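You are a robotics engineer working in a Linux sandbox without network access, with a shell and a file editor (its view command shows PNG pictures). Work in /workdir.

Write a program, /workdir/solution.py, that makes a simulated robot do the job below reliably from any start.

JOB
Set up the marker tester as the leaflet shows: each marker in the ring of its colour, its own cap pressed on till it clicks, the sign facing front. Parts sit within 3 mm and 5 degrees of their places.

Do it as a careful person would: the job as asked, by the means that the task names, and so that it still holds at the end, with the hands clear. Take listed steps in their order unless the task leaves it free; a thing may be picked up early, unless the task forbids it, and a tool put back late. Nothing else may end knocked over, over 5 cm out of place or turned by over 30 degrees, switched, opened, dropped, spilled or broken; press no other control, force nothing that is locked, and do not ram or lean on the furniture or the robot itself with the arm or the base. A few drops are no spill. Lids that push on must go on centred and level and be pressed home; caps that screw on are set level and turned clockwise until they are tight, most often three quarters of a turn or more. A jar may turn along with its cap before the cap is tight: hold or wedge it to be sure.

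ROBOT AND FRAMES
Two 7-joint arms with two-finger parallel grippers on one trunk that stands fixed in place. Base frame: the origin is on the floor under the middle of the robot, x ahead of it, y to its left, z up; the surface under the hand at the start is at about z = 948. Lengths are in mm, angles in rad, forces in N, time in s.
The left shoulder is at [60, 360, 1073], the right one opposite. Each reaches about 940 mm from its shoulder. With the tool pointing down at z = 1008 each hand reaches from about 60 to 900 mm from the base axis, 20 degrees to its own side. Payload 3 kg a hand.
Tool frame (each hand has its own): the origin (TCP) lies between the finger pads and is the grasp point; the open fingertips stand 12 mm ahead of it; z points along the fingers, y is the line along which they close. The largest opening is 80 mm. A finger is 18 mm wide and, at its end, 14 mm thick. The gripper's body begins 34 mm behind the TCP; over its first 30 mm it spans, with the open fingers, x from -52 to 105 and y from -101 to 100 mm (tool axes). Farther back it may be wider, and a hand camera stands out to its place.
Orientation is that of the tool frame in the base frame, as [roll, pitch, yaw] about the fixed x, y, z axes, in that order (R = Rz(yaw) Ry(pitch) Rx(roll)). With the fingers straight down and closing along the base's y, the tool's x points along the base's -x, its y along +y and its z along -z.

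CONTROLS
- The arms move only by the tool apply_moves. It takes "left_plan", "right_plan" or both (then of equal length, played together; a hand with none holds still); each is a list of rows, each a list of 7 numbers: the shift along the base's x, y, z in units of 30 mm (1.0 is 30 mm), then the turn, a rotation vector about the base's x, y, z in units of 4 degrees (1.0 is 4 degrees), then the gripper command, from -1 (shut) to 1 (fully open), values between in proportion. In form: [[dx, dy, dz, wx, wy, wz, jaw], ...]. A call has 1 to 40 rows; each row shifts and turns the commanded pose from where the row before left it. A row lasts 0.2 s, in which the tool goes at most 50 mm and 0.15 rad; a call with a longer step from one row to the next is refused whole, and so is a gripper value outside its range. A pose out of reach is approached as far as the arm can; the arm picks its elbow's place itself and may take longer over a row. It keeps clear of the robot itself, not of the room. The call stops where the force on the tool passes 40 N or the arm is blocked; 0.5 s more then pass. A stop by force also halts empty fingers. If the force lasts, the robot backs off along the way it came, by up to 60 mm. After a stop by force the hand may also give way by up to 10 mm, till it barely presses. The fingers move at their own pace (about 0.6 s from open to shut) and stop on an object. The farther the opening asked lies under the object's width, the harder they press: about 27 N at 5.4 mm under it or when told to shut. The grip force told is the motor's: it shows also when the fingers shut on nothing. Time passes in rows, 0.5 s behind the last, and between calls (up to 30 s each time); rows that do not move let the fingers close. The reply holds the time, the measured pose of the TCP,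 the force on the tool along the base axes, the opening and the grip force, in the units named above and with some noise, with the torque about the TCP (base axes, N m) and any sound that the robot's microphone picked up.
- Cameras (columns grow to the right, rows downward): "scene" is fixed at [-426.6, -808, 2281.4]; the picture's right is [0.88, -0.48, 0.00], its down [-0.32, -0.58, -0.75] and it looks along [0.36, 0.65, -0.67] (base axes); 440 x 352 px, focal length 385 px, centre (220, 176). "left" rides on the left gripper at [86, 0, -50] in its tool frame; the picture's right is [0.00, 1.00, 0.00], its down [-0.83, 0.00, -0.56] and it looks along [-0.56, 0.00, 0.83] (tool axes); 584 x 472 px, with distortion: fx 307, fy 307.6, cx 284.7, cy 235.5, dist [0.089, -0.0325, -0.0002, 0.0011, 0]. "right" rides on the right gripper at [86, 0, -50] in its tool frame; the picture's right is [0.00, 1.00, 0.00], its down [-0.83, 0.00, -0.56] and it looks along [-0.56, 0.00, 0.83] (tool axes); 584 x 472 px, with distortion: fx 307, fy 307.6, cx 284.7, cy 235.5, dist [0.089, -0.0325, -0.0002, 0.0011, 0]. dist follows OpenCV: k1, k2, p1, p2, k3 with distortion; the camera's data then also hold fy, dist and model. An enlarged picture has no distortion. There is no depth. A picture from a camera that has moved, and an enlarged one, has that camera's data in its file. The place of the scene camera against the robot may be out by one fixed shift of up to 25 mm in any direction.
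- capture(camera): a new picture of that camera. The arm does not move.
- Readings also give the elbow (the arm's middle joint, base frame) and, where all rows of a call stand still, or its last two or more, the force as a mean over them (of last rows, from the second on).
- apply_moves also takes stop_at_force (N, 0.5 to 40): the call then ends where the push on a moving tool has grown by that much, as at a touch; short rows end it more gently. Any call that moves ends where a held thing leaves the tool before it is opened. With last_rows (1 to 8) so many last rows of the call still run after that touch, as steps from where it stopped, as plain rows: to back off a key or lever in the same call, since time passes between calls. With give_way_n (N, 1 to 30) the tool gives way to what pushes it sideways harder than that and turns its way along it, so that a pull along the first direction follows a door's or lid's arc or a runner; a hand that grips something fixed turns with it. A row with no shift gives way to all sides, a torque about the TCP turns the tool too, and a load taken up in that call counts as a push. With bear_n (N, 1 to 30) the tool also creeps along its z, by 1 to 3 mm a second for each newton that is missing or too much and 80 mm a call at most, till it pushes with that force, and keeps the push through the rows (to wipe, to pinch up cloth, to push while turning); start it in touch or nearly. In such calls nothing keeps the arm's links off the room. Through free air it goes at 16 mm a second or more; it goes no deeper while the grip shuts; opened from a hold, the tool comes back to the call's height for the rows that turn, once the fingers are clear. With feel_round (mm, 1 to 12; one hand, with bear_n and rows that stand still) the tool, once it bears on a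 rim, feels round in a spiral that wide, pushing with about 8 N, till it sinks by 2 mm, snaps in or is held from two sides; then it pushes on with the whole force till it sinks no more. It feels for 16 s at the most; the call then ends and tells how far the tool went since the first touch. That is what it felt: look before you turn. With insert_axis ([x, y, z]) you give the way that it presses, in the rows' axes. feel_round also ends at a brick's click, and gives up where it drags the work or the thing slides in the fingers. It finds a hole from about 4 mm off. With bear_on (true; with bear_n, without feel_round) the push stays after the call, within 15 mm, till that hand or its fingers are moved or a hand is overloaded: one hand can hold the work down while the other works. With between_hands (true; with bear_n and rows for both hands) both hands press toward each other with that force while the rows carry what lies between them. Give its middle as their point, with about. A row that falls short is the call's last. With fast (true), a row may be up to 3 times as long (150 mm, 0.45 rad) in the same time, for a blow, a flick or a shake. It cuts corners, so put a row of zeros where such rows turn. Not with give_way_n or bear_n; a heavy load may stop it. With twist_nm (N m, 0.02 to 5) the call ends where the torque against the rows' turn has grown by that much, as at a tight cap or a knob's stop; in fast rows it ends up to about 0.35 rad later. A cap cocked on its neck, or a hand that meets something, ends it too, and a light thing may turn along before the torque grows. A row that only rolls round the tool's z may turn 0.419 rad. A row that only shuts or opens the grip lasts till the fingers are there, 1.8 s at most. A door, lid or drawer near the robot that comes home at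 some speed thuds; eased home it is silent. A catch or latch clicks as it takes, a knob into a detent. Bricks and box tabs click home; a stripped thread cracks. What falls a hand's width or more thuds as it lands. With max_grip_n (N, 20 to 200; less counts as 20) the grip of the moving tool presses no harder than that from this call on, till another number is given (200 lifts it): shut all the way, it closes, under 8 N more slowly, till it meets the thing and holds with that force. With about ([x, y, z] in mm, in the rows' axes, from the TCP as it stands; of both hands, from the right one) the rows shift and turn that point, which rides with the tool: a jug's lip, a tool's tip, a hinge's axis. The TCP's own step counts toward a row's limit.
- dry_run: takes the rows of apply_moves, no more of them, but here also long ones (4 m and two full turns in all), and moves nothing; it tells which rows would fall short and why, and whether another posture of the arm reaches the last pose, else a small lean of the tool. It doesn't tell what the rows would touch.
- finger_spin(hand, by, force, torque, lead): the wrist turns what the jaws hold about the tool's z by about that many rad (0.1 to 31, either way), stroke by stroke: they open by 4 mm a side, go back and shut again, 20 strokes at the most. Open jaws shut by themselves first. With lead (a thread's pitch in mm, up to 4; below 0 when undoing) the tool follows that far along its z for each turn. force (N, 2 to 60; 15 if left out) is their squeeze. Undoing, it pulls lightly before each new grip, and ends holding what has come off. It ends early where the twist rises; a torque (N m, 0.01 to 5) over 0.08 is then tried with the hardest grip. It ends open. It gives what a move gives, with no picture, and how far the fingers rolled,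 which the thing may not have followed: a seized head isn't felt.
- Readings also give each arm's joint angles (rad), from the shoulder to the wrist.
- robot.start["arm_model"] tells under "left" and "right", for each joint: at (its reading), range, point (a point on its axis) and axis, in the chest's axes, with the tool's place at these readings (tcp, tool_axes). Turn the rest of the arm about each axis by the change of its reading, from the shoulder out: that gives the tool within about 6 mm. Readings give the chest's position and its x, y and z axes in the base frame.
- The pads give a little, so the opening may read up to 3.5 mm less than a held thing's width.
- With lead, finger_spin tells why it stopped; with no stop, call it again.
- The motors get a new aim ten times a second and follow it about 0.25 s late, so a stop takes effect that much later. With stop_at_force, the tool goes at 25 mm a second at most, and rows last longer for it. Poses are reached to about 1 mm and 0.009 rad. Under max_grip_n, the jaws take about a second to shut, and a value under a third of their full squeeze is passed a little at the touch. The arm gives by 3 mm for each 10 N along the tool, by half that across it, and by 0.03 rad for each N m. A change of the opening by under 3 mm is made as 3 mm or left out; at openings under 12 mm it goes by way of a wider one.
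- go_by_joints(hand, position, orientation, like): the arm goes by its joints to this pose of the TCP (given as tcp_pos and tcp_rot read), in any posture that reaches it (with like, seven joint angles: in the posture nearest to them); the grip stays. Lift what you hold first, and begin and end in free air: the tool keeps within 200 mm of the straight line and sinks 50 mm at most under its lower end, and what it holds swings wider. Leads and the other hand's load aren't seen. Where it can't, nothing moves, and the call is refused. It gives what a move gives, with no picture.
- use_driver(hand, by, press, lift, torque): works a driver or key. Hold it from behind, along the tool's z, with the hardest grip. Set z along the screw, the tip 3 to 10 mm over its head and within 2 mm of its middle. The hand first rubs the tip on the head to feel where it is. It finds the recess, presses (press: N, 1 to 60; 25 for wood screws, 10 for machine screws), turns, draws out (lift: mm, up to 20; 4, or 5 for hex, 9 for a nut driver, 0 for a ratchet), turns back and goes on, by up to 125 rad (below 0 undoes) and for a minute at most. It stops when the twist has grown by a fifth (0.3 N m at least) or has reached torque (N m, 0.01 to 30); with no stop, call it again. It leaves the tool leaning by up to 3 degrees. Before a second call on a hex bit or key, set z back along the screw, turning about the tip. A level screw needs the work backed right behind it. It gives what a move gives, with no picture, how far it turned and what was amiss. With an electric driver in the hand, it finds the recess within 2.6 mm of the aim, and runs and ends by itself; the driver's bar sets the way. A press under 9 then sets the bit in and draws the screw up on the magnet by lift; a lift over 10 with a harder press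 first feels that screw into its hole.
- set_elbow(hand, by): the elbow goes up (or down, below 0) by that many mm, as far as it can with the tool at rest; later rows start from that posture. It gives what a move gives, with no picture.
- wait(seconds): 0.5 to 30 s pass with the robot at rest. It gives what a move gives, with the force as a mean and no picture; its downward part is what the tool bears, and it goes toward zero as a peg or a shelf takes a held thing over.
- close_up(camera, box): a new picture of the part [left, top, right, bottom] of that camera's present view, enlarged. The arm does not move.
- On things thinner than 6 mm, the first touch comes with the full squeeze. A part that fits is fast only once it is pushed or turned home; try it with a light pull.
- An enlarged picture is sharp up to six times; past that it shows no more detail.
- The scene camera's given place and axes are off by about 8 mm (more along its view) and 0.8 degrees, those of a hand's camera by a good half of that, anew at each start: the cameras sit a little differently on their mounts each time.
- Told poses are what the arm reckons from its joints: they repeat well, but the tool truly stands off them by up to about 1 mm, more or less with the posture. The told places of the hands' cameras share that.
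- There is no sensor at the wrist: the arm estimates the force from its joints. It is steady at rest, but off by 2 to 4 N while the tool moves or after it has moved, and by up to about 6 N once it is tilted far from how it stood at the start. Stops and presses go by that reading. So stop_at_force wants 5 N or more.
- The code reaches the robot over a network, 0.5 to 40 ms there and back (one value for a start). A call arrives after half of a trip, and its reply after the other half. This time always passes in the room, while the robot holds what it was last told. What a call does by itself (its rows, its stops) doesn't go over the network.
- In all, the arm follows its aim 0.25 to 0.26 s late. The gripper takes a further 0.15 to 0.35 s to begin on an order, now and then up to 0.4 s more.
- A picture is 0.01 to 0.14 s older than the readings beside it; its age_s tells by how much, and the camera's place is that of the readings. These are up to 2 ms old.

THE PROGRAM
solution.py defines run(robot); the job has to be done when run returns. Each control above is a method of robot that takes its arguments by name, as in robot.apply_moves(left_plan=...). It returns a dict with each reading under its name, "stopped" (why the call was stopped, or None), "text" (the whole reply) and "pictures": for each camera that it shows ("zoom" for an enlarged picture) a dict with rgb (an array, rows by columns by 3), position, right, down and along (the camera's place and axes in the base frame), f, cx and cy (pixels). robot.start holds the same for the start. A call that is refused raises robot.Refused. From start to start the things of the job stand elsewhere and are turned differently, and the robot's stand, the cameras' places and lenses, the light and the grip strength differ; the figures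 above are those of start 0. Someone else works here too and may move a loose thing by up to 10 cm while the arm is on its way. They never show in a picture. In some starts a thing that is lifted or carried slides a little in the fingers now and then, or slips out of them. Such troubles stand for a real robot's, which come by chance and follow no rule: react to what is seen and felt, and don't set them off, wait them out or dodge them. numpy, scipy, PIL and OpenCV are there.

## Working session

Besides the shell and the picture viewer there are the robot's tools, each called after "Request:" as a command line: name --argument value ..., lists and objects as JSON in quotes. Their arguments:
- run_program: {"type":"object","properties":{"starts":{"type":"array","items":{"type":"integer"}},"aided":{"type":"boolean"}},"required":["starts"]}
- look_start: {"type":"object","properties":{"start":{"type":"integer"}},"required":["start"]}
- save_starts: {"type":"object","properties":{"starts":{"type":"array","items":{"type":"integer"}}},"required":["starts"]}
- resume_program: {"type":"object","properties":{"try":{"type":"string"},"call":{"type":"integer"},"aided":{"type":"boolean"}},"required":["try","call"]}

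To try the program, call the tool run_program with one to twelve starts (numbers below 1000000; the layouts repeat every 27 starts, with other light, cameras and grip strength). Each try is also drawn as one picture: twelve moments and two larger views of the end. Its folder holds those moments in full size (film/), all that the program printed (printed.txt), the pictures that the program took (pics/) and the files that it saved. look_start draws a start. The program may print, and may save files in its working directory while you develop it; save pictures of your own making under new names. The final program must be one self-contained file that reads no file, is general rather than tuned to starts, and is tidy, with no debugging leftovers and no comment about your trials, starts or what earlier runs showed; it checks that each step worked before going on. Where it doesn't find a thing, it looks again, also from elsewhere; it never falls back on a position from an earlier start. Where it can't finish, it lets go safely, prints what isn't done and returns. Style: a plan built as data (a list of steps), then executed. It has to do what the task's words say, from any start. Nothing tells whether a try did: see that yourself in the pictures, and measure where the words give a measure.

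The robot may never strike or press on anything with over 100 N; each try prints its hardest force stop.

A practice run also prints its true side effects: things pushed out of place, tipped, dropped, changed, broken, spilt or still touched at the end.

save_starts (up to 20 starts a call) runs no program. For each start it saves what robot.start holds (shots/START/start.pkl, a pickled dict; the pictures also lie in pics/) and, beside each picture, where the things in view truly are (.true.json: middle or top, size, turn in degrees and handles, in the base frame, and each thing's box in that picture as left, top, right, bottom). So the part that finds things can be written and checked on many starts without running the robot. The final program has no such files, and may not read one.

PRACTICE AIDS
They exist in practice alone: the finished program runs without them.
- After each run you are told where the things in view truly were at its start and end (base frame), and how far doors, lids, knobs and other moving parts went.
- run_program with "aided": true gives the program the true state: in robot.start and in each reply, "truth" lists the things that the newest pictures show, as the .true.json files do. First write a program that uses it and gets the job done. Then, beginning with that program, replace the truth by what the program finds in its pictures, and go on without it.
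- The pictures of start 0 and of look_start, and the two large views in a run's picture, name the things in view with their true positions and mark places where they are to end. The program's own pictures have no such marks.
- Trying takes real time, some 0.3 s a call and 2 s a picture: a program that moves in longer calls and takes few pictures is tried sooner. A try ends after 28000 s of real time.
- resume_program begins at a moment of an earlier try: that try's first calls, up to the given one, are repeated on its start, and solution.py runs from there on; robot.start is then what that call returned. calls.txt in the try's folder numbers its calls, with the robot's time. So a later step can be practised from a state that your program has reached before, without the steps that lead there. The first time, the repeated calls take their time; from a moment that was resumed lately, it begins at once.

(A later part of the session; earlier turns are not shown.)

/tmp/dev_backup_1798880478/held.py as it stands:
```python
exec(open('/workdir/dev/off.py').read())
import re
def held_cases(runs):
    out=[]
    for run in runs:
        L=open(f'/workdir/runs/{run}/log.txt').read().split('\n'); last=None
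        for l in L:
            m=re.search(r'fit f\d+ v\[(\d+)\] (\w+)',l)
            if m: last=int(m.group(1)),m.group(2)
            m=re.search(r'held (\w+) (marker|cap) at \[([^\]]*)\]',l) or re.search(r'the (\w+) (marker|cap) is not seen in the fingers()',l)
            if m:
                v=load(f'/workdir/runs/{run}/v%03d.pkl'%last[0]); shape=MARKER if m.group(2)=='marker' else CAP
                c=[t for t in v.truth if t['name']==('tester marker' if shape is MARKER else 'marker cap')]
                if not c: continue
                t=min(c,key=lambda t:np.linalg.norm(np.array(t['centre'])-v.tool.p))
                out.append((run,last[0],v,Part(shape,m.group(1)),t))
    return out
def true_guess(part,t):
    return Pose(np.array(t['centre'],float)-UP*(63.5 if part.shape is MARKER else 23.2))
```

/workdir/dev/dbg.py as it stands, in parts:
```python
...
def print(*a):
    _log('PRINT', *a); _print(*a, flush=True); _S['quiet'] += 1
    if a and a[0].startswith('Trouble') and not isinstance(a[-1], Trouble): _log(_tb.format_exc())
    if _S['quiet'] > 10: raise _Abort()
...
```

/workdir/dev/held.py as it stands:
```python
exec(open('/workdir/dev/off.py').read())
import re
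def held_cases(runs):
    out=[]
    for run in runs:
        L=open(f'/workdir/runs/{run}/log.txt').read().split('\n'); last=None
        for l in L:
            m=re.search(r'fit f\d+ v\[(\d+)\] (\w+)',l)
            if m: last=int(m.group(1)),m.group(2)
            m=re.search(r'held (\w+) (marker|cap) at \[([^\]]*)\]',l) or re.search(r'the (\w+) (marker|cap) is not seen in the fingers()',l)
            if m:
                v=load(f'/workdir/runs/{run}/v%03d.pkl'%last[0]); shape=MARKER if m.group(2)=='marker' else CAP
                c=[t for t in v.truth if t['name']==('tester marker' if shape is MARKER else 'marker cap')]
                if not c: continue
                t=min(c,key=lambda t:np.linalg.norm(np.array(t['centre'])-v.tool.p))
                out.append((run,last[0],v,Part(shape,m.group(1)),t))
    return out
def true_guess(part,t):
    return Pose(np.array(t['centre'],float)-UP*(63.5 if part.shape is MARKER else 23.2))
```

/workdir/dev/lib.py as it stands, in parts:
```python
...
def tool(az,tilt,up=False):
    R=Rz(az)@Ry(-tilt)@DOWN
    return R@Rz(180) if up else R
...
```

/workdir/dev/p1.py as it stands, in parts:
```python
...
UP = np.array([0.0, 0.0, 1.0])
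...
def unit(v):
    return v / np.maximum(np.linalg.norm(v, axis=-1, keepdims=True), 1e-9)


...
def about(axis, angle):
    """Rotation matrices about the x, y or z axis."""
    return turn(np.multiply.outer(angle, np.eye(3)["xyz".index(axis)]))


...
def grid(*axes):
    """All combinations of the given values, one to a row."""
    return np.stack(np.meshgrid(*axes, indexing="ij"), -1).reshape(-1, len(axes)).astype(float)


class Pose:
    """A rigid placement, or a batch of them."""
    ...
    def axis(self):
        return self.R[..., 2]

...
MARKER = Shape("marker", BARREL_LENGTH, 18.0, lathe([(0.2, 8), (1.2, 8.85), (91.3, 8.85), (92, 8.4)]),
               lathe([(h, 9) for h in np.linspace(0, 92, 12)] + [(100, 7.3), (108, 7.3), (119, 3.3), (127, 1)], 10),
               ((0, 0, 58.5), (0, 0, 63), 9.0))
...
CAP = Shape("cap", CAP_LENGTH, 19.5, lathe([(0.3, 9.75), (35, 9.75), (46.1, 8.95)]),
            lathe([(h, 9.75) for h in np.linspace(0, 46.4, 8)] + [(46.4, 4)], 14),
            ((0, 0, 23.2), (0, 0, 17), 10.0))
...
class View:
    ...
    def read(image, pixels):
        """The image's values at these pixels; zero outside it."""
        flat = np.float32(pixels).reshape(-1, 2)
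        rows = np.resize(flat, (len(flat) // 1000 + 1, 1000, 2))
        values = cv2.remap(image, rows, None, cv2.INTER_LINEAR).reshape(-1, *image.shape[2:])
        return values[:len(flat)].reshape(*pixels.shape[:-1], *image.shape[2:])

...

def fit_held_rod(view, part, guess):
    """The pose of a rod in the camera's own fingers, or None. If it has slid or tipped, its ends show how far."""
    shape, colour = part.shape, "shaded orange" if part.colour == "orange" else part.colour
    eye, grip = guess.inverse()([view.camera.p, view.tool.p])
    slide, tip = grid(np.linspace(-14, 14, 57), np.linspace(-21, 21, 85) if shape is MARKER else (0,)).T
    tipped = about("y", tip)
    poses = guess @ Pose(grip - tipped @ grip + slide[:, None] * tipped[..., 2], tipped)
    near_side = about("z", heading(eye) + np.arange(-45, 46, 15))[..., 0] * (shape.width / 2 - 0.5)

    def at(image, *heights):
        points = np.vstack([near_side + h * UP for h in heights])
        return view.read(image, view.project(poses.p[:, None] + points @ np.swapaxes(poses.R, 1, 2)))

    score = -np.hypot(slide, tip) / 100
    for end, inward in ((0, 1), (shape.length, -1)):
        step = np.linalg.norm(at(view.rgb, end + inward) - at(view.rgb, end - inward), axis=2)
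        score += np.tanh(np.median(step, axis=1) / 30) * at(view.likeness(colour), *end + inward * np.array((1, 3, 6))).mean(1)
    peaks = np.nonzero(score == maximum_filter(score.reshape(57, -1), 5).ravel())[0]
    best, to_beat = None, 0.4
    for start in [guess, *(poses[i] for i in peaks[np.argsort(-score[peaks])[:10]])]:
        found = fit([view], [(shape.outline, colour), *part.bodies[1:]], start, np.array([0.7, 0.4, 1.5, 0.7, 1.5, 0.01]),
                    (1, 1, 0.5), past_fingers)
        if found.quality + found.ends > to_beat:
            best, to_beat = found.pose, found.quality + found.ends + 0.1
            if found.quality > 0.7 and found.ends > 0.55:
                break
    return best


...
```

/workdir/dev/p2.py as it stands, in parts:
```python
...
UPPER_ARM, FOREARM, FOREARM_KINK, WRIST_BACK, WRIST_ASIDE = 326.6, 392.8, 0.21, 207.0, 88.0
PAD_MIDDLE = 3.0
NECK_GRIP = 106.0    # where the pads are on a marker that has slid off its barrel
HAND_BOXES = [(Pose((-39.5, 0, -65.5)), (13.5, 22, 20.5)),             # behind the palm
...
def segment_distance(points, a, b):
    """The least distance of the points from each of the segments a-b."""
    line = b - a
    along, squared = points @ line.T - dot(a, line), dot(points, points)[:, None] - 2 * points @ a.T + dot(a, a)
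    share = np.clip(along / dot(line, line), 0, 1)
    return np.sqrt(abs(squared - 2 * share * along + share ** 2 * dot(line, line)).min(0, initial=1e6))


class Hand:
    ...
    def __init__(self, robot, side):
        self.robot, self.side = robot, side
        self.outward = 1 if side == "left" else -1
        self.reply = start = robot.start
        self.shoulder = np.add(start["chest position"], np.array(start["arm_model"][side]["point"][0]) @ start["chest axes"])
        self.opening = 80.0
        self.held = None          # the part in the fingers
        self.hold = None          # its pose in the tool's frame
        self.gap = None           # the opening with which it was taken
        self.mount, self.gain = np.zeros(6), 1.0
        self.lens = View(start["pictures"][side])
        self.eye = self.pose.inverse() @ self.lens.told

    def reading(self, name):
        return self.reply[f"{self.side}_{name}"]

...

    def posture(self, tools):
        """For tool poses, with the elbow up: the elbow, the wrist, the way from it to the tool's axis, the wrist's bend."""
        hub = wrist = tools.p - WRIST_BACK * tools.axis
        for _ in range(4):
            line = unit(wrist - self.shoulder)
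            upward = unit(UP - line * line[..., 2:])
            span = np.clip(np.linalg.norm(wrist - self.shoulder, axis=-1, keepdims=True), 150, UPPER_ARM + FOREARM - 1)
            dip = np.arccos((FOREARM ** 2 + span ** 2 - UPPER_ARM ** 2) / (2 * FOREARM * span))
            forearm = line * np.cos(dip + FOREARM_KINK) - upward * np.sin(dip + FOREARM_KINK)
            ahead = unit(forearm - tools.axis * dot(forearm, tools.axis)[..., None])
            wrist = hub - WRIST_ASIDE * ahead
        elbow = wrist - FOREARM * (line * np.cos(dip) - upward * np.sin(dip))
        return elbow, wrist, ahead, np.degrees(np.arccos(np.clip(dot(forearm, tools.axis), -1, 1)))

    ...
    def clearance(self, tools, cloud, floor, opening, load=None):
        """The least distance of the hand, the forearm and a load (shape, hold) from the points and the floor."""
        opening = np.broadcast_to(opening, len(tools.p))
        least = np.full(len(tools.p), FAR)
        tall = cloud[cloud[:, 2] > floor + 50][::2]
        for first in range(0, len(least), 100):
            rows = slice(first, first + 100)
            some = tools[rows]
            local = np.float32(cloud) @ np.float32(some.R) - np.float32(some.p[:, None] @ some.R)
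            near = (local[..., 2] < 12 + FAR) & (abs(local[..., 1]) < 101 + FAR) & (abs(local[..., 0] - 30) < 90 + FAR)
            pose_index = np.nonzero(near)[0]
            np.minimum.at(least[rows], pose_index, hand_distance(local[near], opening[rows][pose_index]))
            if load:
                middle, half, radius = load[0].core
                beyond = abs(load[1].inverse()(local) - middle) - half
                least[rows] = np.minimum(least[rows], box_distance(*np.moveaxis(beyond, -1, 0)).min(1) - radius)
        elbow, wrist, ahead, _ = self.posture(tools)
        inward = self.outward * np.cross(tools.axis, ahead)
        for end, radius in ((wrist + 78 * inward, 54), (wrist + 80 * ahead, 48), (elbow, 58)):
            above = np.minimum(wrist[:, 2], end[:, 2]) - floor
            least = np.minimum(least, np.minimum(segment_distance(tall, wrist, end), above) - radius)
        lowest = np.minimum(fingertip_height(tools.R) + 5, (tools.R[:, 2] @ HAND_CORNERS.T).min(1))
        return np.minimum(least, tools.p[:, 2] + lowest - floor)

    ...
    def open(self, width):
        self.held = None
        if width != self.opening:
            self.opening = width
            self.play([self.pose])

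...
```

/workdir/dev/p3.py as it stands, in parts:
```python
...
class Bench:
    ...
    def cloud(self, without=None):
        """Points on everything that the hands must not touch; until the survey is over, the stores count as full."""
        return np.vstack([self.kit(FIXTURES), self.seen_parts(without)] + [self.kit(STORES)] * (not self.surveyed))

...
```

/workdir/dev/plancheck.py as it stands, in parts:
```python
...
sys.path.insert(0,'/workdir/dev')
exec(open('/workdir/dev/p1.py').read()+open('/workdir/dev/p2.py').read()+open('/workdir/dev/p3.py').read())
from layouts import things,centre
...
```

View /tmp/a.png

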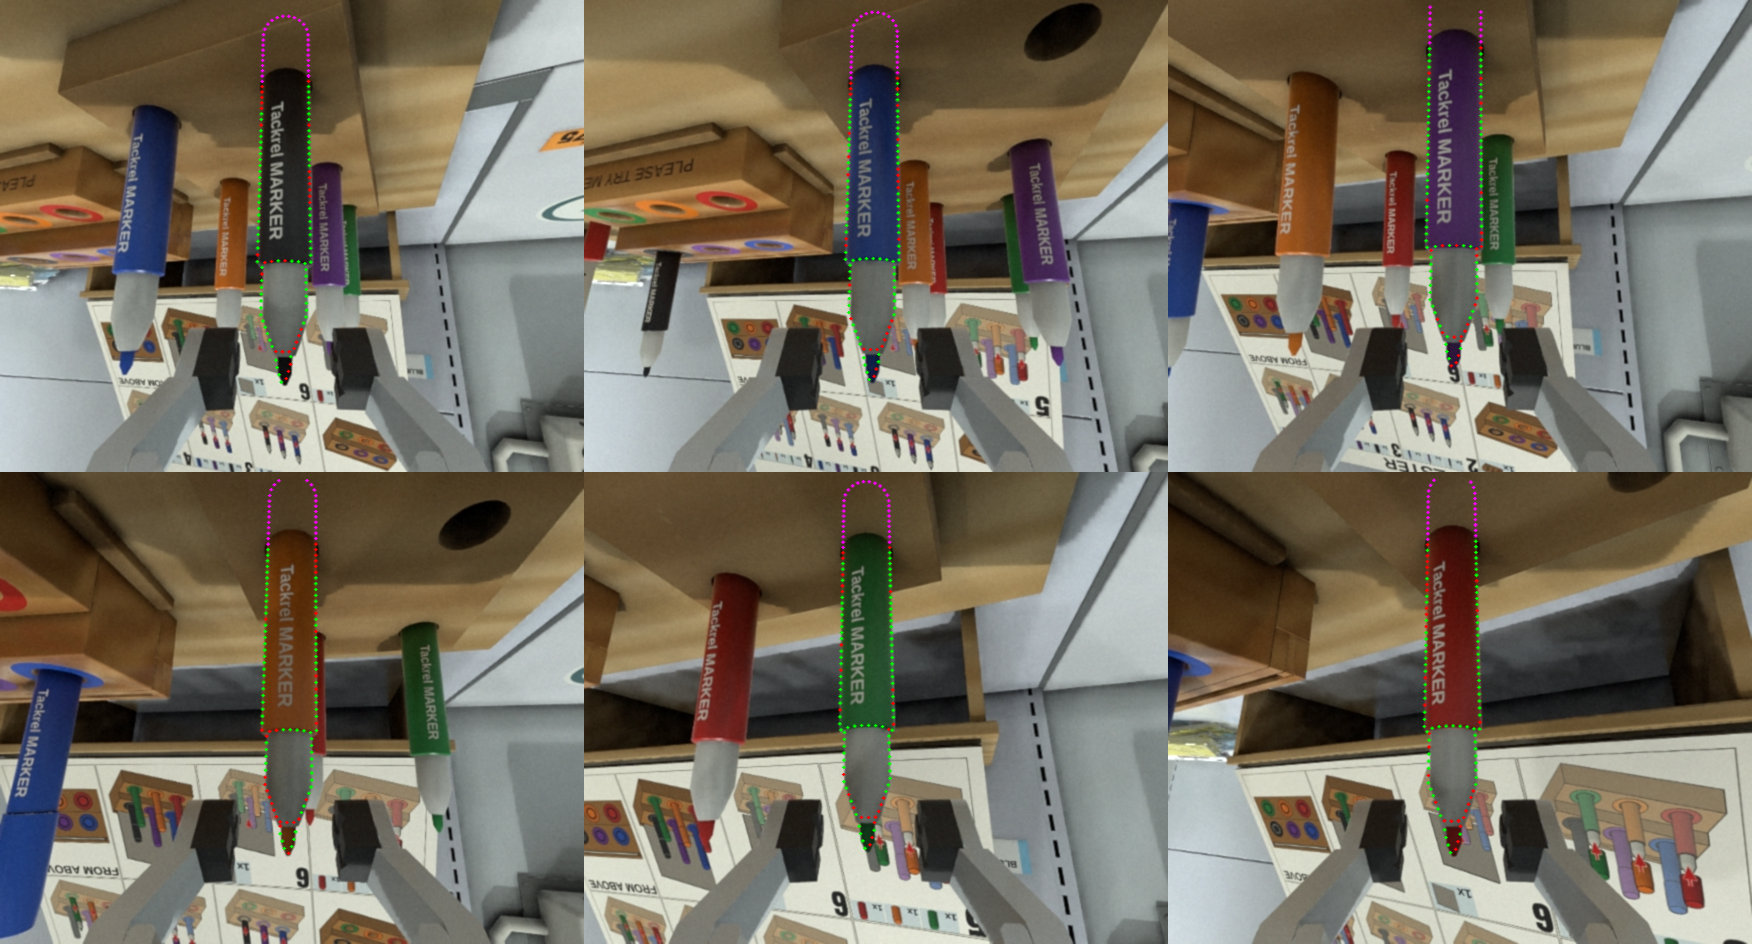

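```bash
cd /workdir; cat > /tmp/s.py <<'EOF'
import re,glob,numpy as np
np.set_printoptions(precision=1,suppress=True,linewidth=200)
num=lambda s:np.array([float(x) for x in re.findall(r'-?\d+\.?\d*',s)])
R={}
for f in sorted(glob.glob('/workdir/runs/02[02]_start*/log.txt')):
    cur=False
    for l in open(f):
        if 'choose_transfer' in l: cur=True
        if cur and (m:=re.search(r"accept -> \(np.True_, '(\w+) (\w+) at \[(.*?)\] tilt (\S+) .*err \[(.*?)\] \(tilt (\d+)",l)):
            cur=False
            if int(m[6])<4: R.setdefault((m[2],m[1]),[]).append(num(m[5]))
for k,x in sorted(R.items()):
    x=np.array(x); print(k,len(x),'x',np.percentile(x[:,0],[0,10,50,90,100]),'y',np.percentile(x[:,1],[0,10,50,90,100]),'z',np.percentile(x[:,2],[0,50,100]))
EOF
python3 /tmp/s.py; grep -n -A30 "find_sign" runs/022_start29/log.txt | cut -c1-160 | sed -n '1,75p' | grep -v "fit f" ; grep -n "look ->" runs/022_start29/log.txt | sed -n '17,24p'
```

```text
('cap', 'black') 10 x [-0.5 -0.3  0.1  0.4  0.6] y [-1.1 -0.7 -0.2  0.3  0.6] z [-0.8 -0.3  0.9]
('cap', 'blue') 10 x [-0.6 -0.2  0.   0.6  0.8] y [-0.9 -0.3  0.1  0.4  0.9] z [-0.7  0.3  0.7]
('cap', 'green') 8 x [-0.6 -0.2  0.2  1.1  1.2] y [-0.2 -0.2 -0.1  0.3  0.6] z [-0.8  0.1  0.9]
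('cap', 'orange') 9 x [-0.9 -0.6  0.1  0.6  0.7] y [-0.5 -0.2  0.   0.5  0.9] z [-0.8  0.1  0.6]
('cap', 'purple') 6 x [-0.2 -0.2 -0.2  0.2  0.3] y [-0.6 -0.4  0.   0.6  0.7] z [0.  0.4 1. ]
('cap', 'red') 9 x [-0.6 -0.4  0.2  0.5  0.6] y [-0.7 -0.7 -0.3  0.3  0.5] z [-0.9  0.   0.6]
('marker', 'black') 11 x [-3.1 -1.2 -0.2  1.4  1.8] y [-0.4 -0.3 -0.2  0.1  1. ] z [-23.8   0.7   2. ]
('marker', 'blue') 10 x [-1.  -0.5 -0.1  1.7  2.2] y [-0.5 -0.4 -0.2  0.   0.1] z [-0.1  0.6  1.7]
('marker', 'green') 10 x [-1.4 -1.4 -0.9  0.6  2.9] y [-0.9 -0.3  0.1  0.4  0.4] z [-0.2  0.9  2.1]
('marker', 'orange') 10 x [-0.6 -0.5  0.   1.9  3.1] y [-0.5 -0.3 -0.2  0.1  0.3] z [0.1 0.8 2. ]
('marker', 'purple') 11 x [-0.5 -0.4  0.2  1.5  2.8] y [-0.8 -0.4 -0.1  0.3  0.3] z [-0.7  0.8  1.9]
('marker', 'red') 10 x [-1.1 -0.9 -0.4  1.4  3.7] y [-1.8 -0.9  0.1  0.3  0.4] z [-0.3  0.8  2. ]
37:[   67   77]    find_sign -> sign at [ 754.7 -271.7 1045.3] tilt 0.8 head -95 err [-0.3  0.3 -0.7] (tilt 1 yaw 270.0) faces 90
38-[   69   79]    look -> v20 right [ 664.9 -108.4 1195. ] az -50 tilt 11 elbow [219.0, -304.1, 1353.0]
39-[   72   82]    look -> v21 right [ 634.9 -190.7 1195.1] az 10 tilt 11 elbow [138.1, -335.9, 1388.8]
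44-[   72   83]    accept -> (np.True_, 'blue cap at [ 793.2 -125.   968.6] tilt 90.0 head 142 err [ 0.2 -0.  -0.4] (tilt 90 yaw 141.0)')
49-[   72   84]    accept -> (np.True_, 'purple cap at [ 650.6 -204.9  982.2] tilt 0.3 head -150 err [0.6 0.1 0.2] (tilt 0 yaw 0.0)')
54-[   72   84]    accept -> (np.True_, 'black cap at [ 720.7 -205.3  980.5] tilt 0.3 head 91 err [ 0.7 -0.3 -1.5] (tilt 0 yaw 0.0)')
59-[   72   85]    accept -> (np.True_, 'red cap at [ 790.9 -205.4  981.7] tilt 0.3 head 160 err [ 0.9 -0.4 -0.3] (tilt 0 yaw 0.0)')
64-[   72   85]    accept -> (np.True_, 'orange cap at [ 650.4 -145.1  981.7] tilt 0.8 head 170 err [ 0.4 -0.1 -0.3] (tilt 0 yaw 0.0)')
33:[   64   74]    look -> v18 right [ 714.3 -198.8 1168.9] az -60 tilt 31 elbow [223.0, -308.0, 1351.1]
34:[   67   77]    look -> v19 right [ 648.1 -231.9 1190.1] az -20 tilt 31 elbow [103.9, -342.0, 1396.0]
38:[   69   79]    look -> v20 right [ 664.9 -108.4 1195. ] az -50 tilt 11 elbow [219.0, -304.1, 1353.0]
39:[   72   82]    look -> v21 right [ 634.9 -190.7 1195.1] az 10 tilt 11 elbow [138.1, -335.9, 1388.8]
70:[   79   92]    look -> v22 left [ 674.   268.3 1209. ] az -50 tilt 11 elbow [169.0, 291.0, 1373.0]
71:[   82   94]    look -> v23 left [ 615.9  231.7 1195.4] az -10 tilt 21 elbow [104.8, 427.0, 1388.9]
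162:[  179  212]    look -> v33 left [ 650.7   20.2 1238.8] az -10 tilt -1 elbow [245.1, 195.1, 1285.1]
163:[  180  213]    look -> v34 left [ 650.9   20.3 1239.9] az -10 tilt -1 elbow [246.1, 195.0, 1285.2]
```

```bash
cd /workdir; for r in runs/022_start*; do echo $r; sed -n '/find_sign/,/put_in_place/p' $r/log.txt | sed '/put_in_place/,$d' | grep "marker at" | sed 's/.*True_, .//; s/ marker at \[[^]]*\]//; s/head [^ ]* //; s/ yaw.*//' | tr '\n' '|' | sed 's/  */ /g'; echo; done; grep "calibrate ->" runs/022_start*/log.txt | cut -c1-210
```

```text
runs/022_start29
blue tilt 0.7 err [ 1.3 -1.6 -0.5] (tilt 0|purple tilt 0.9 err [ 2.8 -0.9 -0.8] (tilt 0|black tilt 0.3 err [ 1.1 -0.5 -0.6] (tilt 0|red tilt 0.3 err [ 3.8 -1.8 -0.8] (tilt 0|orange tilt 1.3 err [ 2.9 -1.9 -0.5] (tilt 0|green tilt 0.7 err [ 3.2 -0.2 -0.7] (tilt 0|
runs/022_start40
blue tilt 0.3 err [-0.1 -0. 0.5] (tilt 0|purple tilt 0.7 err [ 0.6 -0.2 0.6] (tilt 0|black tilt 0.0 err [0. 0. 0.7] (tilt 0|red tilt 0.3 err [ 0.6 -0.4 0.6] (tilt 0|orange tilt 0.9 err [ 0.7 -0.5 0.5] (tilt 0|green tilt 0.9 err [-0.3 0.4 0.6] (tilt 0|
runs/022_start56
blue tilt 0.4 err [-0.1 -0.4 1.9] (tilt 0|purple tilt 0.2 err [-0.5 -0.2 2. ] (tilt 0|black tilt 0.4 err [-0.2 -0. 2.1] (tilt 0|red tilt 0.6 err [-0.8 -0.2 2.2] (tilt 0|orange tilt 1.2 err [ 0.4 -0.5 2.1] (tilt 0|green tilt 0.7 err [-1. 0. 2.3] (tilt 0|
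runs/022_start57
blue tilt 0.4 err [ 0.5 -0.4 1.5] (tilt 0|purple tilt 0.4 err [ 0.7 -0.3 1.6] (tilt 0|black tilt 0.2 err [ 0.4 -0.1 1.5] (tilt 0|red tilt 0.5 err [-0.1 -0.2 1.6] (tilt 0|orange tilt 0.4 err [ 0. -0.4 1.7] (tilt 0|green tilt 0.6 err [-0.3 0.2 1.9] (tilt 0|
runs/022_start58
blue tilt 0.2 err [0.4 0.2 0.1] (tilt 0|purple tilt 0.5 err [0.5 0.1 0.3] (tilt 0|black tilt 0.7 err [-0.4 0.5 0.4] (tilt 0|red tilt 0.4 err [-0.1 0.3 0.4] (tilt 0|orange tilt 1.2 err [ 0.9 -0.1 0.4] (tilt 0|green tilt 0.7 err [-0.3 0.6 0.7] (tilt 0|
runs/022_start61
blue tilt 0.4 err [ 0.5 -0.5 0.6] (tilt 0|purple tilt 0.5 err [ 0.3 -0.4 0.8] (tilt 0|black tilt 0.3 err [ 0.4 -0.2 0.6] (tilt 0|red tilt 0.6 err [-0.3 -0.1 0.8] (tilt 0|orange tilt 0.6 err [ 0.2 -0.5 0.9] (tilt 0|green tilt 0.5 err [-0.4 0.1 1. ] (tilt 0|
runs/022_start62
blue tilt 0.2 err [ 1.2 -0.8 0.1] (tilt 0|purple tilt 0.3 err [ 1.2 -0.5 0.6] (tilt 0|black tilt 0.3 err [ 1.1 -0.3 0.5] (tilt 0|red tilt 0.4 err [ 1. -0.6 0.4] (tilt 0|orange tilt 0.6 err [ 1.4 -0.9 0.5] (tilt 0|green tilt 0.9 err [0.4 0.1 0.9] (tilt 0|
runs/022_start64
blue tilt 0.4 err [ 0.6 -0.5 0.6] (tilt 0|purple tilt 0.4 err [ 0.8 -0.4 0.5] (tilt 0|black tilt 0.3 err [ 0.6 -0.2 0.6] (tilt 0|red tilt 0.3 err [ 0.5 -0.5 0.7] (tilt 0|orange tilt 0.8 err [ 0.1 -0.4 1.1] (tilt 0|green tilt 0.6 err [0.1 0.1 0.8] (tilt 0|
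runs/022_start68
blue tilt 0.1 err [-0.6 0.1 1.2] (tilt 0|purple tilt 0.6 err [ 0.1 -0.3 0.9] (tilt 0|black tilt 0.4 err [-0.2 -0.1 1.2] (tilt 0|red tilt 0.5 err [-0.7 -0. 1. ] (tilt 0|orange tilt 0.8 err [-0.2 -0.3 1.3] (tilt 0|green tilt 0.9 err [-0.9 0.3 1.1] (tilt 0|
runs/022_start70
blue tilt 0.5 err [ 0.1 -0.4 1.4] (tilt 0|purple tilt 0.5 err [ 0.3 -0.2 1.6] (tilt 0|black tilt 0.4 err [ 0.2 -0. 1.4] (tilt 0|red tilt 0.3 err [ 0. -0.4 1.6] (tilt 0|orange tilt 0.5 err [-0.1 -0.4 1.7] (tilt 0|green tilt 0.7 err [-0.4 0.2 1.8] (tilt 0|
runs/022_start29/log.txt:[   58   69]    calibrate -> kit [741.    9.7 958.8] yaw 0.01 L [-1.03, 2.46, -1.07, -0.74, 0.34, -0.06] R [-1.17, 0.1, 4.9, -0.03, 0.07, 0.46] gains [1.08, 1.12, 1.11] [1.25, 1.28, 1.2
runs/022_start40/log.txt:[   52   58]    calibrate -> kit [741.2 160.2 959. ] yaw 0.03 L [-1.06, 2.63, 7.08, -0.02, 0.01, 0.34] R [2.31, -3.1, 4.24, 0.44, 0.13, 0.24] gains [1.12, 1.17, 1.21] [1.15, 1.12, 1.08]
runs/022_start56/log.txt:[   56   65]    calibrate -> kit [740.8   9.7 960.1] yaw -0.00 L [-5.27, 6.68, 0.55, 0.0, -0.16, 0.05] R [-3.97, -1.59, -7.54, 0.03, 0.08, 0.12] gains [1.16, 1.2, 1.19] [1.06, 1.04, 1.0
runs/022_start57/log.txt:[   53   63]    calibrate -> kit [741.4 110.1 959.8] yaw 0.00 L [-0.69, 0.37, -4.64, 0.33, 0.05, 0.06] R [4.0, -0.88, -4.42, 0.2, 0.13, -0.16] gains [1.2, 1.19, 1.16] [1.26, 1.24, 1.22]
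runs/022_start58/log.txt:[   60   72]    calibrate -> kit [741.1  10.1 959. ] yaw -0.08 L [5.03, 3.35, 4.67, -0.72, 0.03, 0.33] R [-2.15, -0.48, 0.78, 0.63, 0.34, -0.37] gains [1.17, 1.15, 1.16] [1.22, 1.17, 1.
runs/022_start61/log.txt:[   59   64]    calibrate -> kit [741.1   9.8 959.2] yaw 0.08 L [-2.51, 3.94, -5.67, -0.36, -0.17, -0.05] R [0.58, -0.44, -0.81, 0.61, 0.27, 0.04] gains [1.21, 1.15, 1.03] [1.18, 1.13, 
runs/022_start62/log.txt:[   51   66]    calibrate -> kit [741.1  59.8 959.2] yaw -0.10 L [-2.1, 5.43, -3.8, 0.11, -0.06, 0.39] R [-6.84, 1.04, 0.65, 0.2, -0.03, -0.1] gains [1.01, 1.1, 1.13] [1.14, 1.22, 1.27]
runs/022_start64/log.txt:[   51   67]    calibrate -> kit [741.1  60.  959.5] yaw -0.04 L [-3.68, -4.35, -4.27, -0.06, -0.1, -0.24] R [3.87, 2.92, 7.73, -0.05, 0.05, -0.25] gains [1.13, 1.08, 0.99] [1.09, 1.08,
runs/022_start68/log.txt:[   50   66]    calibrate -> kit [740.7  60.1 959.8] yaw -0.01 L [0.69, -0.92, -18.04, -0.19, 0.62, -0.43] R [-4.36, -3.75, -4.41, 0.28, 0.42, 0.2] gains [1.25, 1.2, 1.09] [1.2, 1.13, 0
runs/022_start70/log.txt:[   51   68]    calibrate -> kit [740.9  60.  960.3] yaw -0.05 L [-5.24, 0.51, -4.26, -0.13, 0.02, -0.16] R [6.83, -0.36, -4.19, -0.16, 0.18, 0.55] gains [1.03, 1.02, 1.0] [1.16, 1.18, 
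```

```bash
cd /workdir; grep -h "sight_held_rod ->" runs/02[02]_start*/log.txt | grep marker | sed 's/.*held \([a-z]*\) marker at \[[^]]*\]/\1/; s/  */ /g' | awk '{print}' | sort -k3 -n -t' ' | tail -42 | cut -c1-120; grep -h "sight_held_rod ->" runs/02[02]_start*/log.txt | grep -c marker
```

```text
purple tilt 0.9 head -1 err [0.4 0.2 0.5] (tilt 1 yaw 10.0) pad at 82.0
red tilt 0.9 head 120 err [-0.6 0.2 -0.5] (tilt 0 yaw -9.0) pad at 78.8
red tilt 0.9 head 133 err [-0.5 0.5 0.5] (tilt 1 yaw -10.0)
red tilt 0.9 head 146 err [-0.8 -0.2 -0.7] (tilt 0 yaw -10.0) pad at 78.6
black tilt 1.0 head 179 err [-0.6 0.1 0.3] (tilt 0 yaw -10.0)
green tilt 1.0 head -139 err [-0.8 -0.5 -0.3] (tilt 0 yaw 40.0)
green tilt 1.0 head -165 err [-1.7 -0.6 1.4] (tilt 0 yaw 40.0)
green tilt 1.0 head -178 err [-0.3 -0.6 0.6] (tilt 1 yaw 40.0) pad at 79.0
orange tilt 1.0 head -6 err [ 0. 0.6 -0.3] (tilt 1 yaw 0.0)
black tilt 1.1 head 170 err [-0.7 0.7 0.1] (tilt 1 yaw 0.0)
green tilt 1.1 head -163 err [-1.8 -0.3 0. ] (tilt 0 yaw 41.0)
purple tilt 1.1 head 139 err [-0.4 -0.2 -0.8] (tilt 1 yaw 10.0)
red tilt 1.1 head 113 err [ 0.6 0.3 -0.1] (tilt 0 yaw -10.0)
red tilt 1.1 head 138 err [ 0. 0.5 -0.7] (tilt 1 yaw -10.0)
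green tilt 1.2 head -131 err [-0.7 -0.1 0.5] (tilt 1 yaw 39.0) pad at 79.6
green tilt 1.2 head -158 err [-0.1 -0.4 -0.1] (tilt 1 yaw 40.0)
orange tilt 1.2 head 172 err [-0.7 0. 0.3] (tilt 0 yaw 0.0) pad at 79.1
red tilt 1.2 head -172 err [-0.6 -0.4 -0.7] (tilt 1 yaw -20.0)
red tilt 1.2 head 138 err [-0.7 0.2 0.2] (tilt 0 yaw -10.0) pad at 78.3
black tilt 1.3 head 172 err [-0.7 -0.4 -0.9] (tilt 1 yaw -10.0)
blue tilt 1.4 head -21 err [ 1.1 -0.3 0.6] (tilt 1 yaw -10.0)
purple tilt 1.4 head 12 err [ 0.1 -0.3 0.1] (tilt 1 yaw 10.0)
red tilt 1.4 head 143 err [ 0.6 0.1 -0.8] (tilt 0 yaw -10.0)
blue tilt 1.5 head -37 err [ 1.2 -0.9 0.6] (tilt 0 yaw -19.0) pad at 77.0
green tilt 1.5 head -151 err [-0.1 -0.8 -0.2] (tilt 0 yaw 41.0) pad at 79.3
green tilt 1.5 head -157 err [ 0.2 -0.8 0.1] (tilt 1 yaw 41.0) pad at 78.3
black tilt 1.6 head 138 err [-0.2 0.5 -0.7] (tilt 0 yaw -10.0)
green tilt 1.6 head -158 err [-0.6 0.4 0.6] (tilt 1 yaw 40.0) pad at 78.1
orange tilt 1.6 head -12 err [-0.9 -0. 0.8] (tilt 1 yaw -9.0) pad at 78.3
orange tilt 1.6 head -22 err [ 1.1 -0.6 0.2] (tilt 1 yaw -10.0) pad at 77.9
green tilt 1.8 head -157 err [-0.6 -0.1 0.8] (tilt 0 yaw 40.0) pad at 78.7
black tilt 2.0 head -28 err [ 0.8 -0.3 0.7] (tilt 0 yaw -10.0) pad at 76.6
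black tilt 2.0 head 164 err [-0.6 -0.3 -0.3] (tilt 1 yaw -10.0) pad at 78.7
black tilt 2.1 head 154 err [-0.7 0.3 -0.2] (tilt 1 yaw -10.0)
green tilt 2.1 head -163 err [-0.9 -0.6 0.1] (tilt 1 yaw 40.0) pad at 78.5
red tilt 2.3 head 136 err [-0.8 -0. -0.6] (tilt 0 yaw -10.0)
green tilt 2.9 head -164 err [-0.7 -0.4 -1.1] (tilt 1 yaw 40.0) pad at 79.3
blue tilt 3.4 head -34 err [ 1.2 -0.5 1.1] (tilt 1 yaw -11.0) pad at 76.4
green tilt 3.6 head 24 err [1.9 1.1 1.3] (tilt 1 yaw 40.0) pad at 76.8
orange tilt 4.1 head -16 err [1.8 0. 0.8] (tilt 1 yaw -9.0) pad at 77.7
red tilt 4.9 head -34 err [ 1.7 -0.8 1.1] (tilt 0 yaw -9.0) pad at 76.0
purple tilt 5.1 head 3 err [-0.5 0.2 3.4] (tilt 1 yaw 16.0) pad at 96.3
125
```

```bash
cd /workdir; cat > dev/heldcheck.py <<'EOF'
import sys,glob,os; A=sys.argv[1:]
exec(open('/workdir/dev/held.py').read())
def guess_of(v,part,t):
    y=unit(v.tool.R[:,1]*(1,1,0)); return Pose(true_guess(part,t).p,np.column_stack([np.cross(y,UP),y,UP]))
if __name__=='__main__':
  runs=[os.path.basename(d) for d in A]
  C=[c for c in held_cases(runs) if c[4]['tilt']<=1]
  R={}
  for run,n,v,part,t in C:
    T=guess_of(v,part,t); ray=unit((T.p-v.camera.p)*(1,1,0))
    for off,slide in ((0,0),(3,0),(-3,0),(0,10),(0,22)):
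        if part.shape is CAP and slide>15: continue
        p=fit_held_rod(v,part,Pose(T.p+off*ray+slide*UP,T.R))
        R.setdefault((part.shape.name,off,slide),[]).append((np.nan,)*3 if p is None else ((p.p-T.p)@ray,(p.p-T.p)[2],np.degrees(np.arccos(p.axis[2]))))
  for k,x in sorted(R.items()):
    x=np.array(x); ok=~np.isnan(x[:,0]); P=[0,5,50,95,100]
    print(k,len(x),'lost',(~ok).sum(),'foot',np.percentile(x[ok,0],P),'z',np.percentile(x[ok,1],P),'tilt',np.percentile(x[ok,2],[50,90,100]),'bad',np.sum(abs(x[ok,0])>2.9))
EOF
time python3 dev/heldcheck.py runs/022_start*
```

```text
('cap', -3, 0) 58 lost 0 foot [-4.1 -3.5 -2.8 -0.3 -0.2] z [-3.4 -2.3  0.3  2.   2.6] tilt [0.5 2.  3. ] bad 24
('cap', 0, 0) 58 lost 0 foot [-1.2 -0.6  0.1  0.7  0.9] z [-1.3 -0.7  0.2  1.1  1.4] tilt [0.4 0.8 1.1] bad 0
('cap', 0, 10) 58 lost 0 foot [-1.2 -0.6  0.1  0.7  0.9] z [-1.3 -0.7  0.2  1.1  1.4] tilt [0.4 0.8 1. ] bad 0
('cap', 3, 0) 58 lost 0 foot [-0.3  0.5  2.   3.   3.4] z [-3.2 -0.9  0.   0.9  1.4] tilt [0.6 1.9 2.6] bad 7
('marker', -3, 0) 61 lost 0 foot [-4.6 -2.3  1.5  2.9  5. ] z [-1.6 -1.3 -0.4  0.4  1.2] tilt [3.2 3.9 6.1] bad 5
('marker', 0, 0) 61 lost 0 foot [-2.1 -1.2  0.1  1.1  1.7] z [-1.  -0.7  0.2  0.9  1.5] tilt [0.5 0.8 1.3] bad 0
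('marker', 0, 10) 61 lost 0 foot [-2.8 -1.3  0.2  1.3  1.8] z [-1.  -0.8  0.2  1.   1.5] tilt [0.5 1.  2. ] bad 0
('marker', 0, 22) 61 lost 0 foot [-22.4 -16.2  -0.8   2.9   4.3] z [ 7.2  7.7 20.8 24.6 36.2] tilt [ 0.9 10.6 18. ] bad 20
('marker', 3, 0) 61 lost 0 foot [-6.2 -3.9 -1.5  0.5  1. ] z [-0.3 -0.2  1.   1.8  2.3] tilt [3.1 4.2 6.8] bad 8
real	0m50.026s
user	0m49.609s
sys	0m0.637s
```

```bash
cd /workdir; python3 - <<'EOF'
import re
s=open('dev/p1.py').read()
old=s[s.index('    slide, tip = grid(np.linspace(-14'):s.index('    tipped = about("y", tip)')]
s=s.replace(old,'''    slides = np.arange(-26, 14.1, 0.5)
    slide, tip = grid(slides, np.linspace(-21, 21, 85) if shape is MARKER else (0,)).T
''')
s=s.replace('score.reshape(57, -1)','score.reshape(len(slides), -1)')
s=s.replace('np.array([0.7, 0.4, 1.5, 0.7, 1.5, 0.01])','HELD_SPREAD')
s=s.replace('''def fit_held_rod(''','''import os
HELD_SPREAD = np.array(eval(os.environ.get("HS", "[0.7, 0.4, 1.5, 0.7, 1.5, 0.01]")))
def fit_held_rod(''')
open('dev/p1.py','w').write(s)
EOF
(HS="[1.5,0.4,1.5,0.7,0.6,0.01]" OMP_NUM_THREADS=1 python3 dev/heldcheck.py runs/022_start* > /tmp/h1.txt &  HS="[1.2,0.4,1.5,0.7,0.9,0.01]" OMP_NUM_THREADS=1 python3 dev/heldcheck.py runs/022_start* > /tmp/h2.txt; wait); cat /tmp/h1.txt; echo; cat /tmp/h2.txt
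```

```text
('cap', -3, 0) 58 lost 0 foot [-5.1 -4.5 -0.9  0.3  0.5] z [-3.4 -2.3  0.2  1.2  2.6] tilt [0.2 0.5 0.7] bad 17
('cap', 0, 0) 58 lost 0 foot [-1.1 -0.7  0.2  0.8  1.2] z [-1.3 -0.7  0.2  1.1  1.4] tilt [0.2 0.5 0.9] bad 0
('cap', 0, 10) 58 lost 0 foot [-1.1 -0.7  0.2  0.9  1.2] z [-1.3 -0.7  0.2  1.1  1.4] tilt [0.2 0.5 0.8] bad 0
('cap', 3, 0) 58 lost 0 foot [-0.9 -0.6  0.5  2.8  3.5] z [-3.2 -0.8  0.1  0.9  1.2] tilt [0.2 0.5 0.8] bad 3
('marker', -3, 0) 61 lost 0 foot [-4.1 -2.6  1.6  2.9  5.2] z [-1.7 -1.4 -0.4  0.5  1.1] tilt [3.5 4.3 6.5] bad 7
('marker', 0, 0) 61 lost 0 foot [-1.6 -1.3  0.1  0.8  1.3] z [-1.1 -0.6  0.2  1.   1.4] tilt [0.2 0.5 0.7] bad 0
('marker', 0, 10) 61 lost 0 foot [-2.7 -1.4  0.3  1.5  1.9] z [-1.1 -0.8  0.1  1.   1.4] tilt [0.6 1.4 1.6] bad 0
('marker', 0, 22) 61 lost 0 foot [-2.7 -1.4  0.3  1.5  1.9] z [-1.1 -0.8  0.1  1.   1.5] tilt [0.6 1.4 1.6] bad 0
('marker', 3, 0) 61 lost 0 foot [-3.8 -3.3 -1.   0.9  1.1] z [-0.5 -0.3  0.8  1.7  2.1] tilt [2.5 3.6 4.5] bad 5

('cap', -3, 0) 58 lost 0 foot [-5.  -4.2 -1.2  0.2  0.4] z [-3.4 -2.   0.1  1.9  2.6] tilt [0.2 0.5 0.8] bad 15
('cap', 0, 0) 58 lost 0 foot [-1.1 -0.6  0.2  0.8  1.1] z [-1.3 -0.7  0.2  1.1  1.4] tilt [0.3 0.5 0.9] bad 0
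('cap', 0, 10) 58 lost 0 foot [-1.1 -0.7  0.2  0.8  1.1] z [-1.3 -0.7  0.2  1.1  1.4] tilt [0.2 0.5 0.8] bad 0
('cap', 3, 0) 58 lost 0 foot [-0.9 -0.5  0.6  2.8  2.9] z [-1.2 -0.7  0.2  0.9  1.2] tilt [0.3 0.7 1.1] bad 3
('marker', -3, 0) 61 lost 0 foot [-4.2 -2.8  1.6  2.9  5.2] z [-1.7 -1.3 -0.4  0.6  1.1] tilt [3.4 4.1 6.4] bad 7
('marker', 0, 0) 61 lost 0 foot [-1.8 -1.2  0.1  0.9  1.4] z [-1.1 -0.6  0.1  0.9  1.3] tilt [0.3 0.5 0.7] bad 0
('marker', 0, 10) 61 lost 0 foot [-2.7 -1.3  0.3  1.5  1.8] z [-1.1 -0.7  0.1  1.   1.4] tilt [0.6 1.3 1.7] bad 0
('marker', 0, 22) 61 lost 0 foot [-2.7 -1.3  0.3  1.5  1.8] z [-1.1 -0.7  0.1  1.   1.5] tilt [0.6 1.3 1.7] bad 0
('marker', 3, 0) 61 lost 0 foot [-6.1 -3.6 -1.1  0.9  1. ] z [-0.4 -0.3  0.9  1.7  2.2] tilt [2.6 3.9 6.5] bad 6
```

```bash
cd /workdir; python3 - <<'EOF'
s=open('dev/p1.py').read()
s=s.replace('''    for start in [guess, *(poses[i] for i in peaks[np.argsort(-score[peaks])[:10]])]:''','''    untipped = [guess @ Pose((across, 0, 0)) for across in (0, -2.5, 2.5)]
    for start in untipped + [poses[i] for i in peaks[np.argsort(-score[peaks])[:10]]]:''')
open('dev/p1.py','w').write(s)
EOF
(HS="[1.5,0.4,1.5,0.7,0.6,0.01]" OMP_NUM_THREADS=1 python3 dev/heldcheck.py runs/022_start* > /tmp/h1.txt &  HS="[1.2,0.4,1.5,0.7,0.9,0.01]" OMP_NUM_THREADS=1 python3 dev/heldcheck.py runs/022_start* > /tmp/h2.txt; wait); cat /tmp/h1.txt; echo; cat /tmp/h2.txt
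```

```text
('cap', -3, 0) 58 lost 0 foot [-4.2 -2.9 -0.   0.8  1.2] z [-0.9 -0.7  0.2  1.1  1.2] tilt [0.2 0.4 0.7] bad 3
('cap', 0, 0) 58 lost 0 foot [-1.1 -0.7  0.2  0.8  1.2] z [-1.3 -0.7  0.2  1.1  1.4] tilt [0.2 0.5 0.9] bad 0
('cap', 0, 10) 58 lost 0 foot [-1.1 -0.7  0.2  0.9  1.2] z [-1.3 -0.7  0.2  1.1  1.4] tilt [0.2 0.5 0.8] bad 0
('cap', 3, 0) 58 lost 0 foot [-0.9 -0.6  0.3  1.   1.3] z [-1.2 -0.6  0.2  1.1  1.4] tilt [0.2 0.5 0.8] bad 0
('marker', -3, 0) 61 lost 0 foot [-4.1 -2.1  0.1  1.2  2.2] z [-1.1 -0.7  0.1  0.9  1.3] tilt [0.2 0.5 3.9] bad 2
('marker', 0, 0) 61 lost 0 foot [-1.6 -1.3  0.1  0.8  1.3] z [-1.1 -0.6  0.2  1.   1.4] tilt [0.2 0.5 0.7] bad 0
('marker', 0, 10) 61 lost 0 foot [-2.7 -1.4  0.3  1.5  1.9] z [-1.1 -0.8  0.1  1.   1.4] tilt [0.6 1.4 1.6] bad 0
('marker', 0, 22) 61 lost 0 foot [-2.7 -1.4  0.3  1.5  1.9] z [-1.1 -0.8  0.1  1.   1.5] tilt [0.6 1.4 1.6] bad 0
('marker', 3, 0) 61 lost 0 foot [-2.6 -1.6  0.1  0.9  1.1] z [-1.1 -0.6  0.2  1.3  2.1] tilt [0.3 0.6 3.6] bad 0

('cap', -3, 0) 58 lost 0 foot [-4.3 -2.7 -0.2  0.8  1.1] z [-0.9 -0.7  0.2  1.1  2.6] tilt [0.3 0.5 0.8] bad 2
('cap', 0, 0) 58 lost 0 foot [-1.1 -0.6  0.2  0.8  1.1] z [-1.3 -0.7  0.2  1.1  1.4] tilt [0.3 0.5 0.9] bad 0
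('cap', 0, 10) 58 lost 0 foot [-1.1 -0.7  0.2  0.8  1.1] z [-1.3 -0.7  0.2  1.1  1.4] tilt [0.2 0.5 0.8] bad 0
('cap', 3, 0) 58 lost 0 foot [-0.9 -0.6  0.3  1.1  1.3] z [-1.2 -0.7  0.2  1.1  1.4] tilt [0.3 0.7 1.1] bad 0
('marker', -3, 0) 61 lost 0 foot [-4.2 -2.8  0.1  1.4  2.2] z [-1.7 -0.8 -0.1  0.9  1.3] tilt [0.4 0.8 3.8] bad 3
('marker', 0, 0) 61 lost 0 foot [-1.8 -1.2  0.1  0.9  1.4] z [-1.1 -0.6  0.1  0.9  1.3] tilt [0.3 0.5 0.7] bad 0
('marker', 0, 10) 61 lost 0 foot [-2.7 -1.3  0.3  1.5  1.8] z [-1.1 -0.7  0.1  1.   1.4] tilt [0.6 1.3 1.7] bad 0
('marker', 0, 22) 61 lost 0 foot [-2.7 -1.3  0.3  1.5  1.8] z [-1.1 -0.7  0.1  1.   1.5] tilt [0.6 1.3 1.7] bad 0
('marker', 3, 0) 61 lost 0 foot [-2.6 -1.4  0.   0.9  1. ] z [-1.  -0.6  0.2  1.   2.2] tilt [0.3 0.8 3.7] bad 0
```

```bash
cd /workdir; python3 - <<'EOF'
def sub(f,pairs):
    s=open(f).read()
    for a,b in pairs:
        assert s.count(a)==1,(f,a,s.count(a))
        s=s.replace(a,b)
    open(f,'w').write(s)
sub('dev/p1.py',[('''import os
HELD_SPREAD = np.array(eval(os.environ.get("HS", "[0.7, 0.4, 1.5, 0.7, 1.5, 0.01]")))
def fit_held_rod(''','''def fit_held_rod('''),
('HELD_SPREAD','np.array([1.5, 0.4, 1.5, 0.7, 0.6, 0.01])')])
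sub('dev/p2.py',[
('''PAD_MIDDLE = 3.0
''','''ELBOW_PLAY = 0.27    # how far, as a slope, a raised elbow may still be to either side of its highest place
PAD_MIDDLE = 3.0
'''),
('''        self.opening = 80.0
        self.held = None  ''','''        self.home_joints = self.reading("joint angles")
        self.opening = 80.0
        self.held = None  '''),
('''    def posture(self, tools):
        """For tool poses, with the elbow up: the elbow, the wrist, the way from it to the tool's axis, the wrist's bend."""
''','''    def posture(self, tools, aside=0.0):
        """For tool poses, with the elbow up: the elbow, the wrist, the way from it to the tool's axis, the wrist's bend."""
'''),
('''            upward = unit(UP - line * line[..., 2:])
''','''            upward = unit(UP - line * line[..., 2:] + aside * np.cross(UP, line))
'''),
('''        tall = cloud[cloud[:, 2] > floor + 50][::2]
''','''        tall = cloud[cloud[:, 2] > floor + 50]
'''),
('''        elbow, wrist, ahead, _ = self.posture(tools)
        inward = self.outward * np.cross(tools.axis, ahead)
        for end, radius in ((wrist + 78 * inward, 54), (wrist + 80 * ahead, 48), (elbow, 58)):
            above = np.minimum(wrist[:, 2], end[:, 2]) - floor
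            least = np.minimum(least, np.minimum(segment_distance(tall, wrist, end), above) - radius)
''','''        for aside in (-ELBOW_PLAY, ELBOW_PLAY):
            elbow, wrist, ahead, _ = self.posture(tools, aside)
            inward = self.outward * np.cross(tools.axis, ahead)
            for end, radius in ((wrist + 78 * inward, 54), (wrist + 80 * ahead, 48), (elbow, 58)):
                low = np.minimum(wrist[:, 2], end[:, 2])
                rows = np.nonzero(low - radius - least < tall[:, 2].max(initial=0))[0]
                least[rows] = np.minimum(least[rows], segment_distance(tall, wrist[rows], end[rows]) - radius)
                least = np.minimum(least, low - floor - radius)
'''),
])
EOF
python3 dev/plancheck.py 0 2 5 8 13 > /tmp/new.txt; mkdir -p /tmp/old/dev; sed "s#/workdir/dev/p\([123]\)#/workdir/dev/bak022/p\1#g" dev/plancheck.py > /tmp/old/plancheck.py; python3 /tmp/old/plancheck.py 0 2 5 8 13 > /tmp/old.txt; diff <(sed 's/ [0-9.]*s$//' /tmp/old.txt) <(sed 's/ [0-9.]*s$//' /tmp/new.txt); awk '{t+=$NF} END {print t}' /tmp/old.txt;  awk '{t+=$NF} END {print t}' /tmp/new.txt
```

```text
16,17c16,17
< red cap        lie relay right cost 24.6 o30 h 41 | az -80 tilt  0 ease 17 room 5.6 | az -20 tilt  0 ease 57 room 7.5
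< red cap        lie final left  cost  9.2 o27 h 36 | az 159 tilt-44 ease 40 room 8.0 | az -20 tilt 45 ease114 room 9.7
---
> red cap        lie relay right cost 28.0 o27 h  5 | az -90 tilt 29 ease 10 room 4.0 | az -19 tilt 29 ease 60 room 9.0
> red cap        lie final left  cost  9.2 o27 h 36 | az 159 tilt-45 ease 40 room 8.0 | az -20 tilt 44 ease114 room 9.7
25c25
< blue cap       lie relay right cost 17.3 o58 h 23 | az  61 tilt 19 ease 75 room 4.7 | az  70 tilt 19 ease127 room 9.5
---
> blue cap       lie relay right cost 18.7 o27 h 36 | az 142 tilt  9 ease 29 room 5.3 | az 162 tilt  9 ease 85 room 7.5
49c49
< red cap        lie relay right cost 39.1 o48 h 32 | az -89 tilt 13 ease  7 room 2.7 | az  -9 tilt  9 ease 62 room 8.1
---
> red cap        lie relay right cost 51.1 o48 h 23 | az -90 tilt 23 ease  3 room 4.5 | az -10 tilt 19 ease 62 room 8.1
85c85
< red cap        up  final left  cost 13.7 o31 h 34 | az -59 tilt 40 ease 61 room 4.4 | az -19 tilt 39 ease122 room 9.3
---
> red cap        up  final left  cost 14.1 o31 h 38 | az -59 tilt 40 ease 61 room 4.5 | az -29 tilt 39 ease132 room10.4
4855.1
4862.1
```

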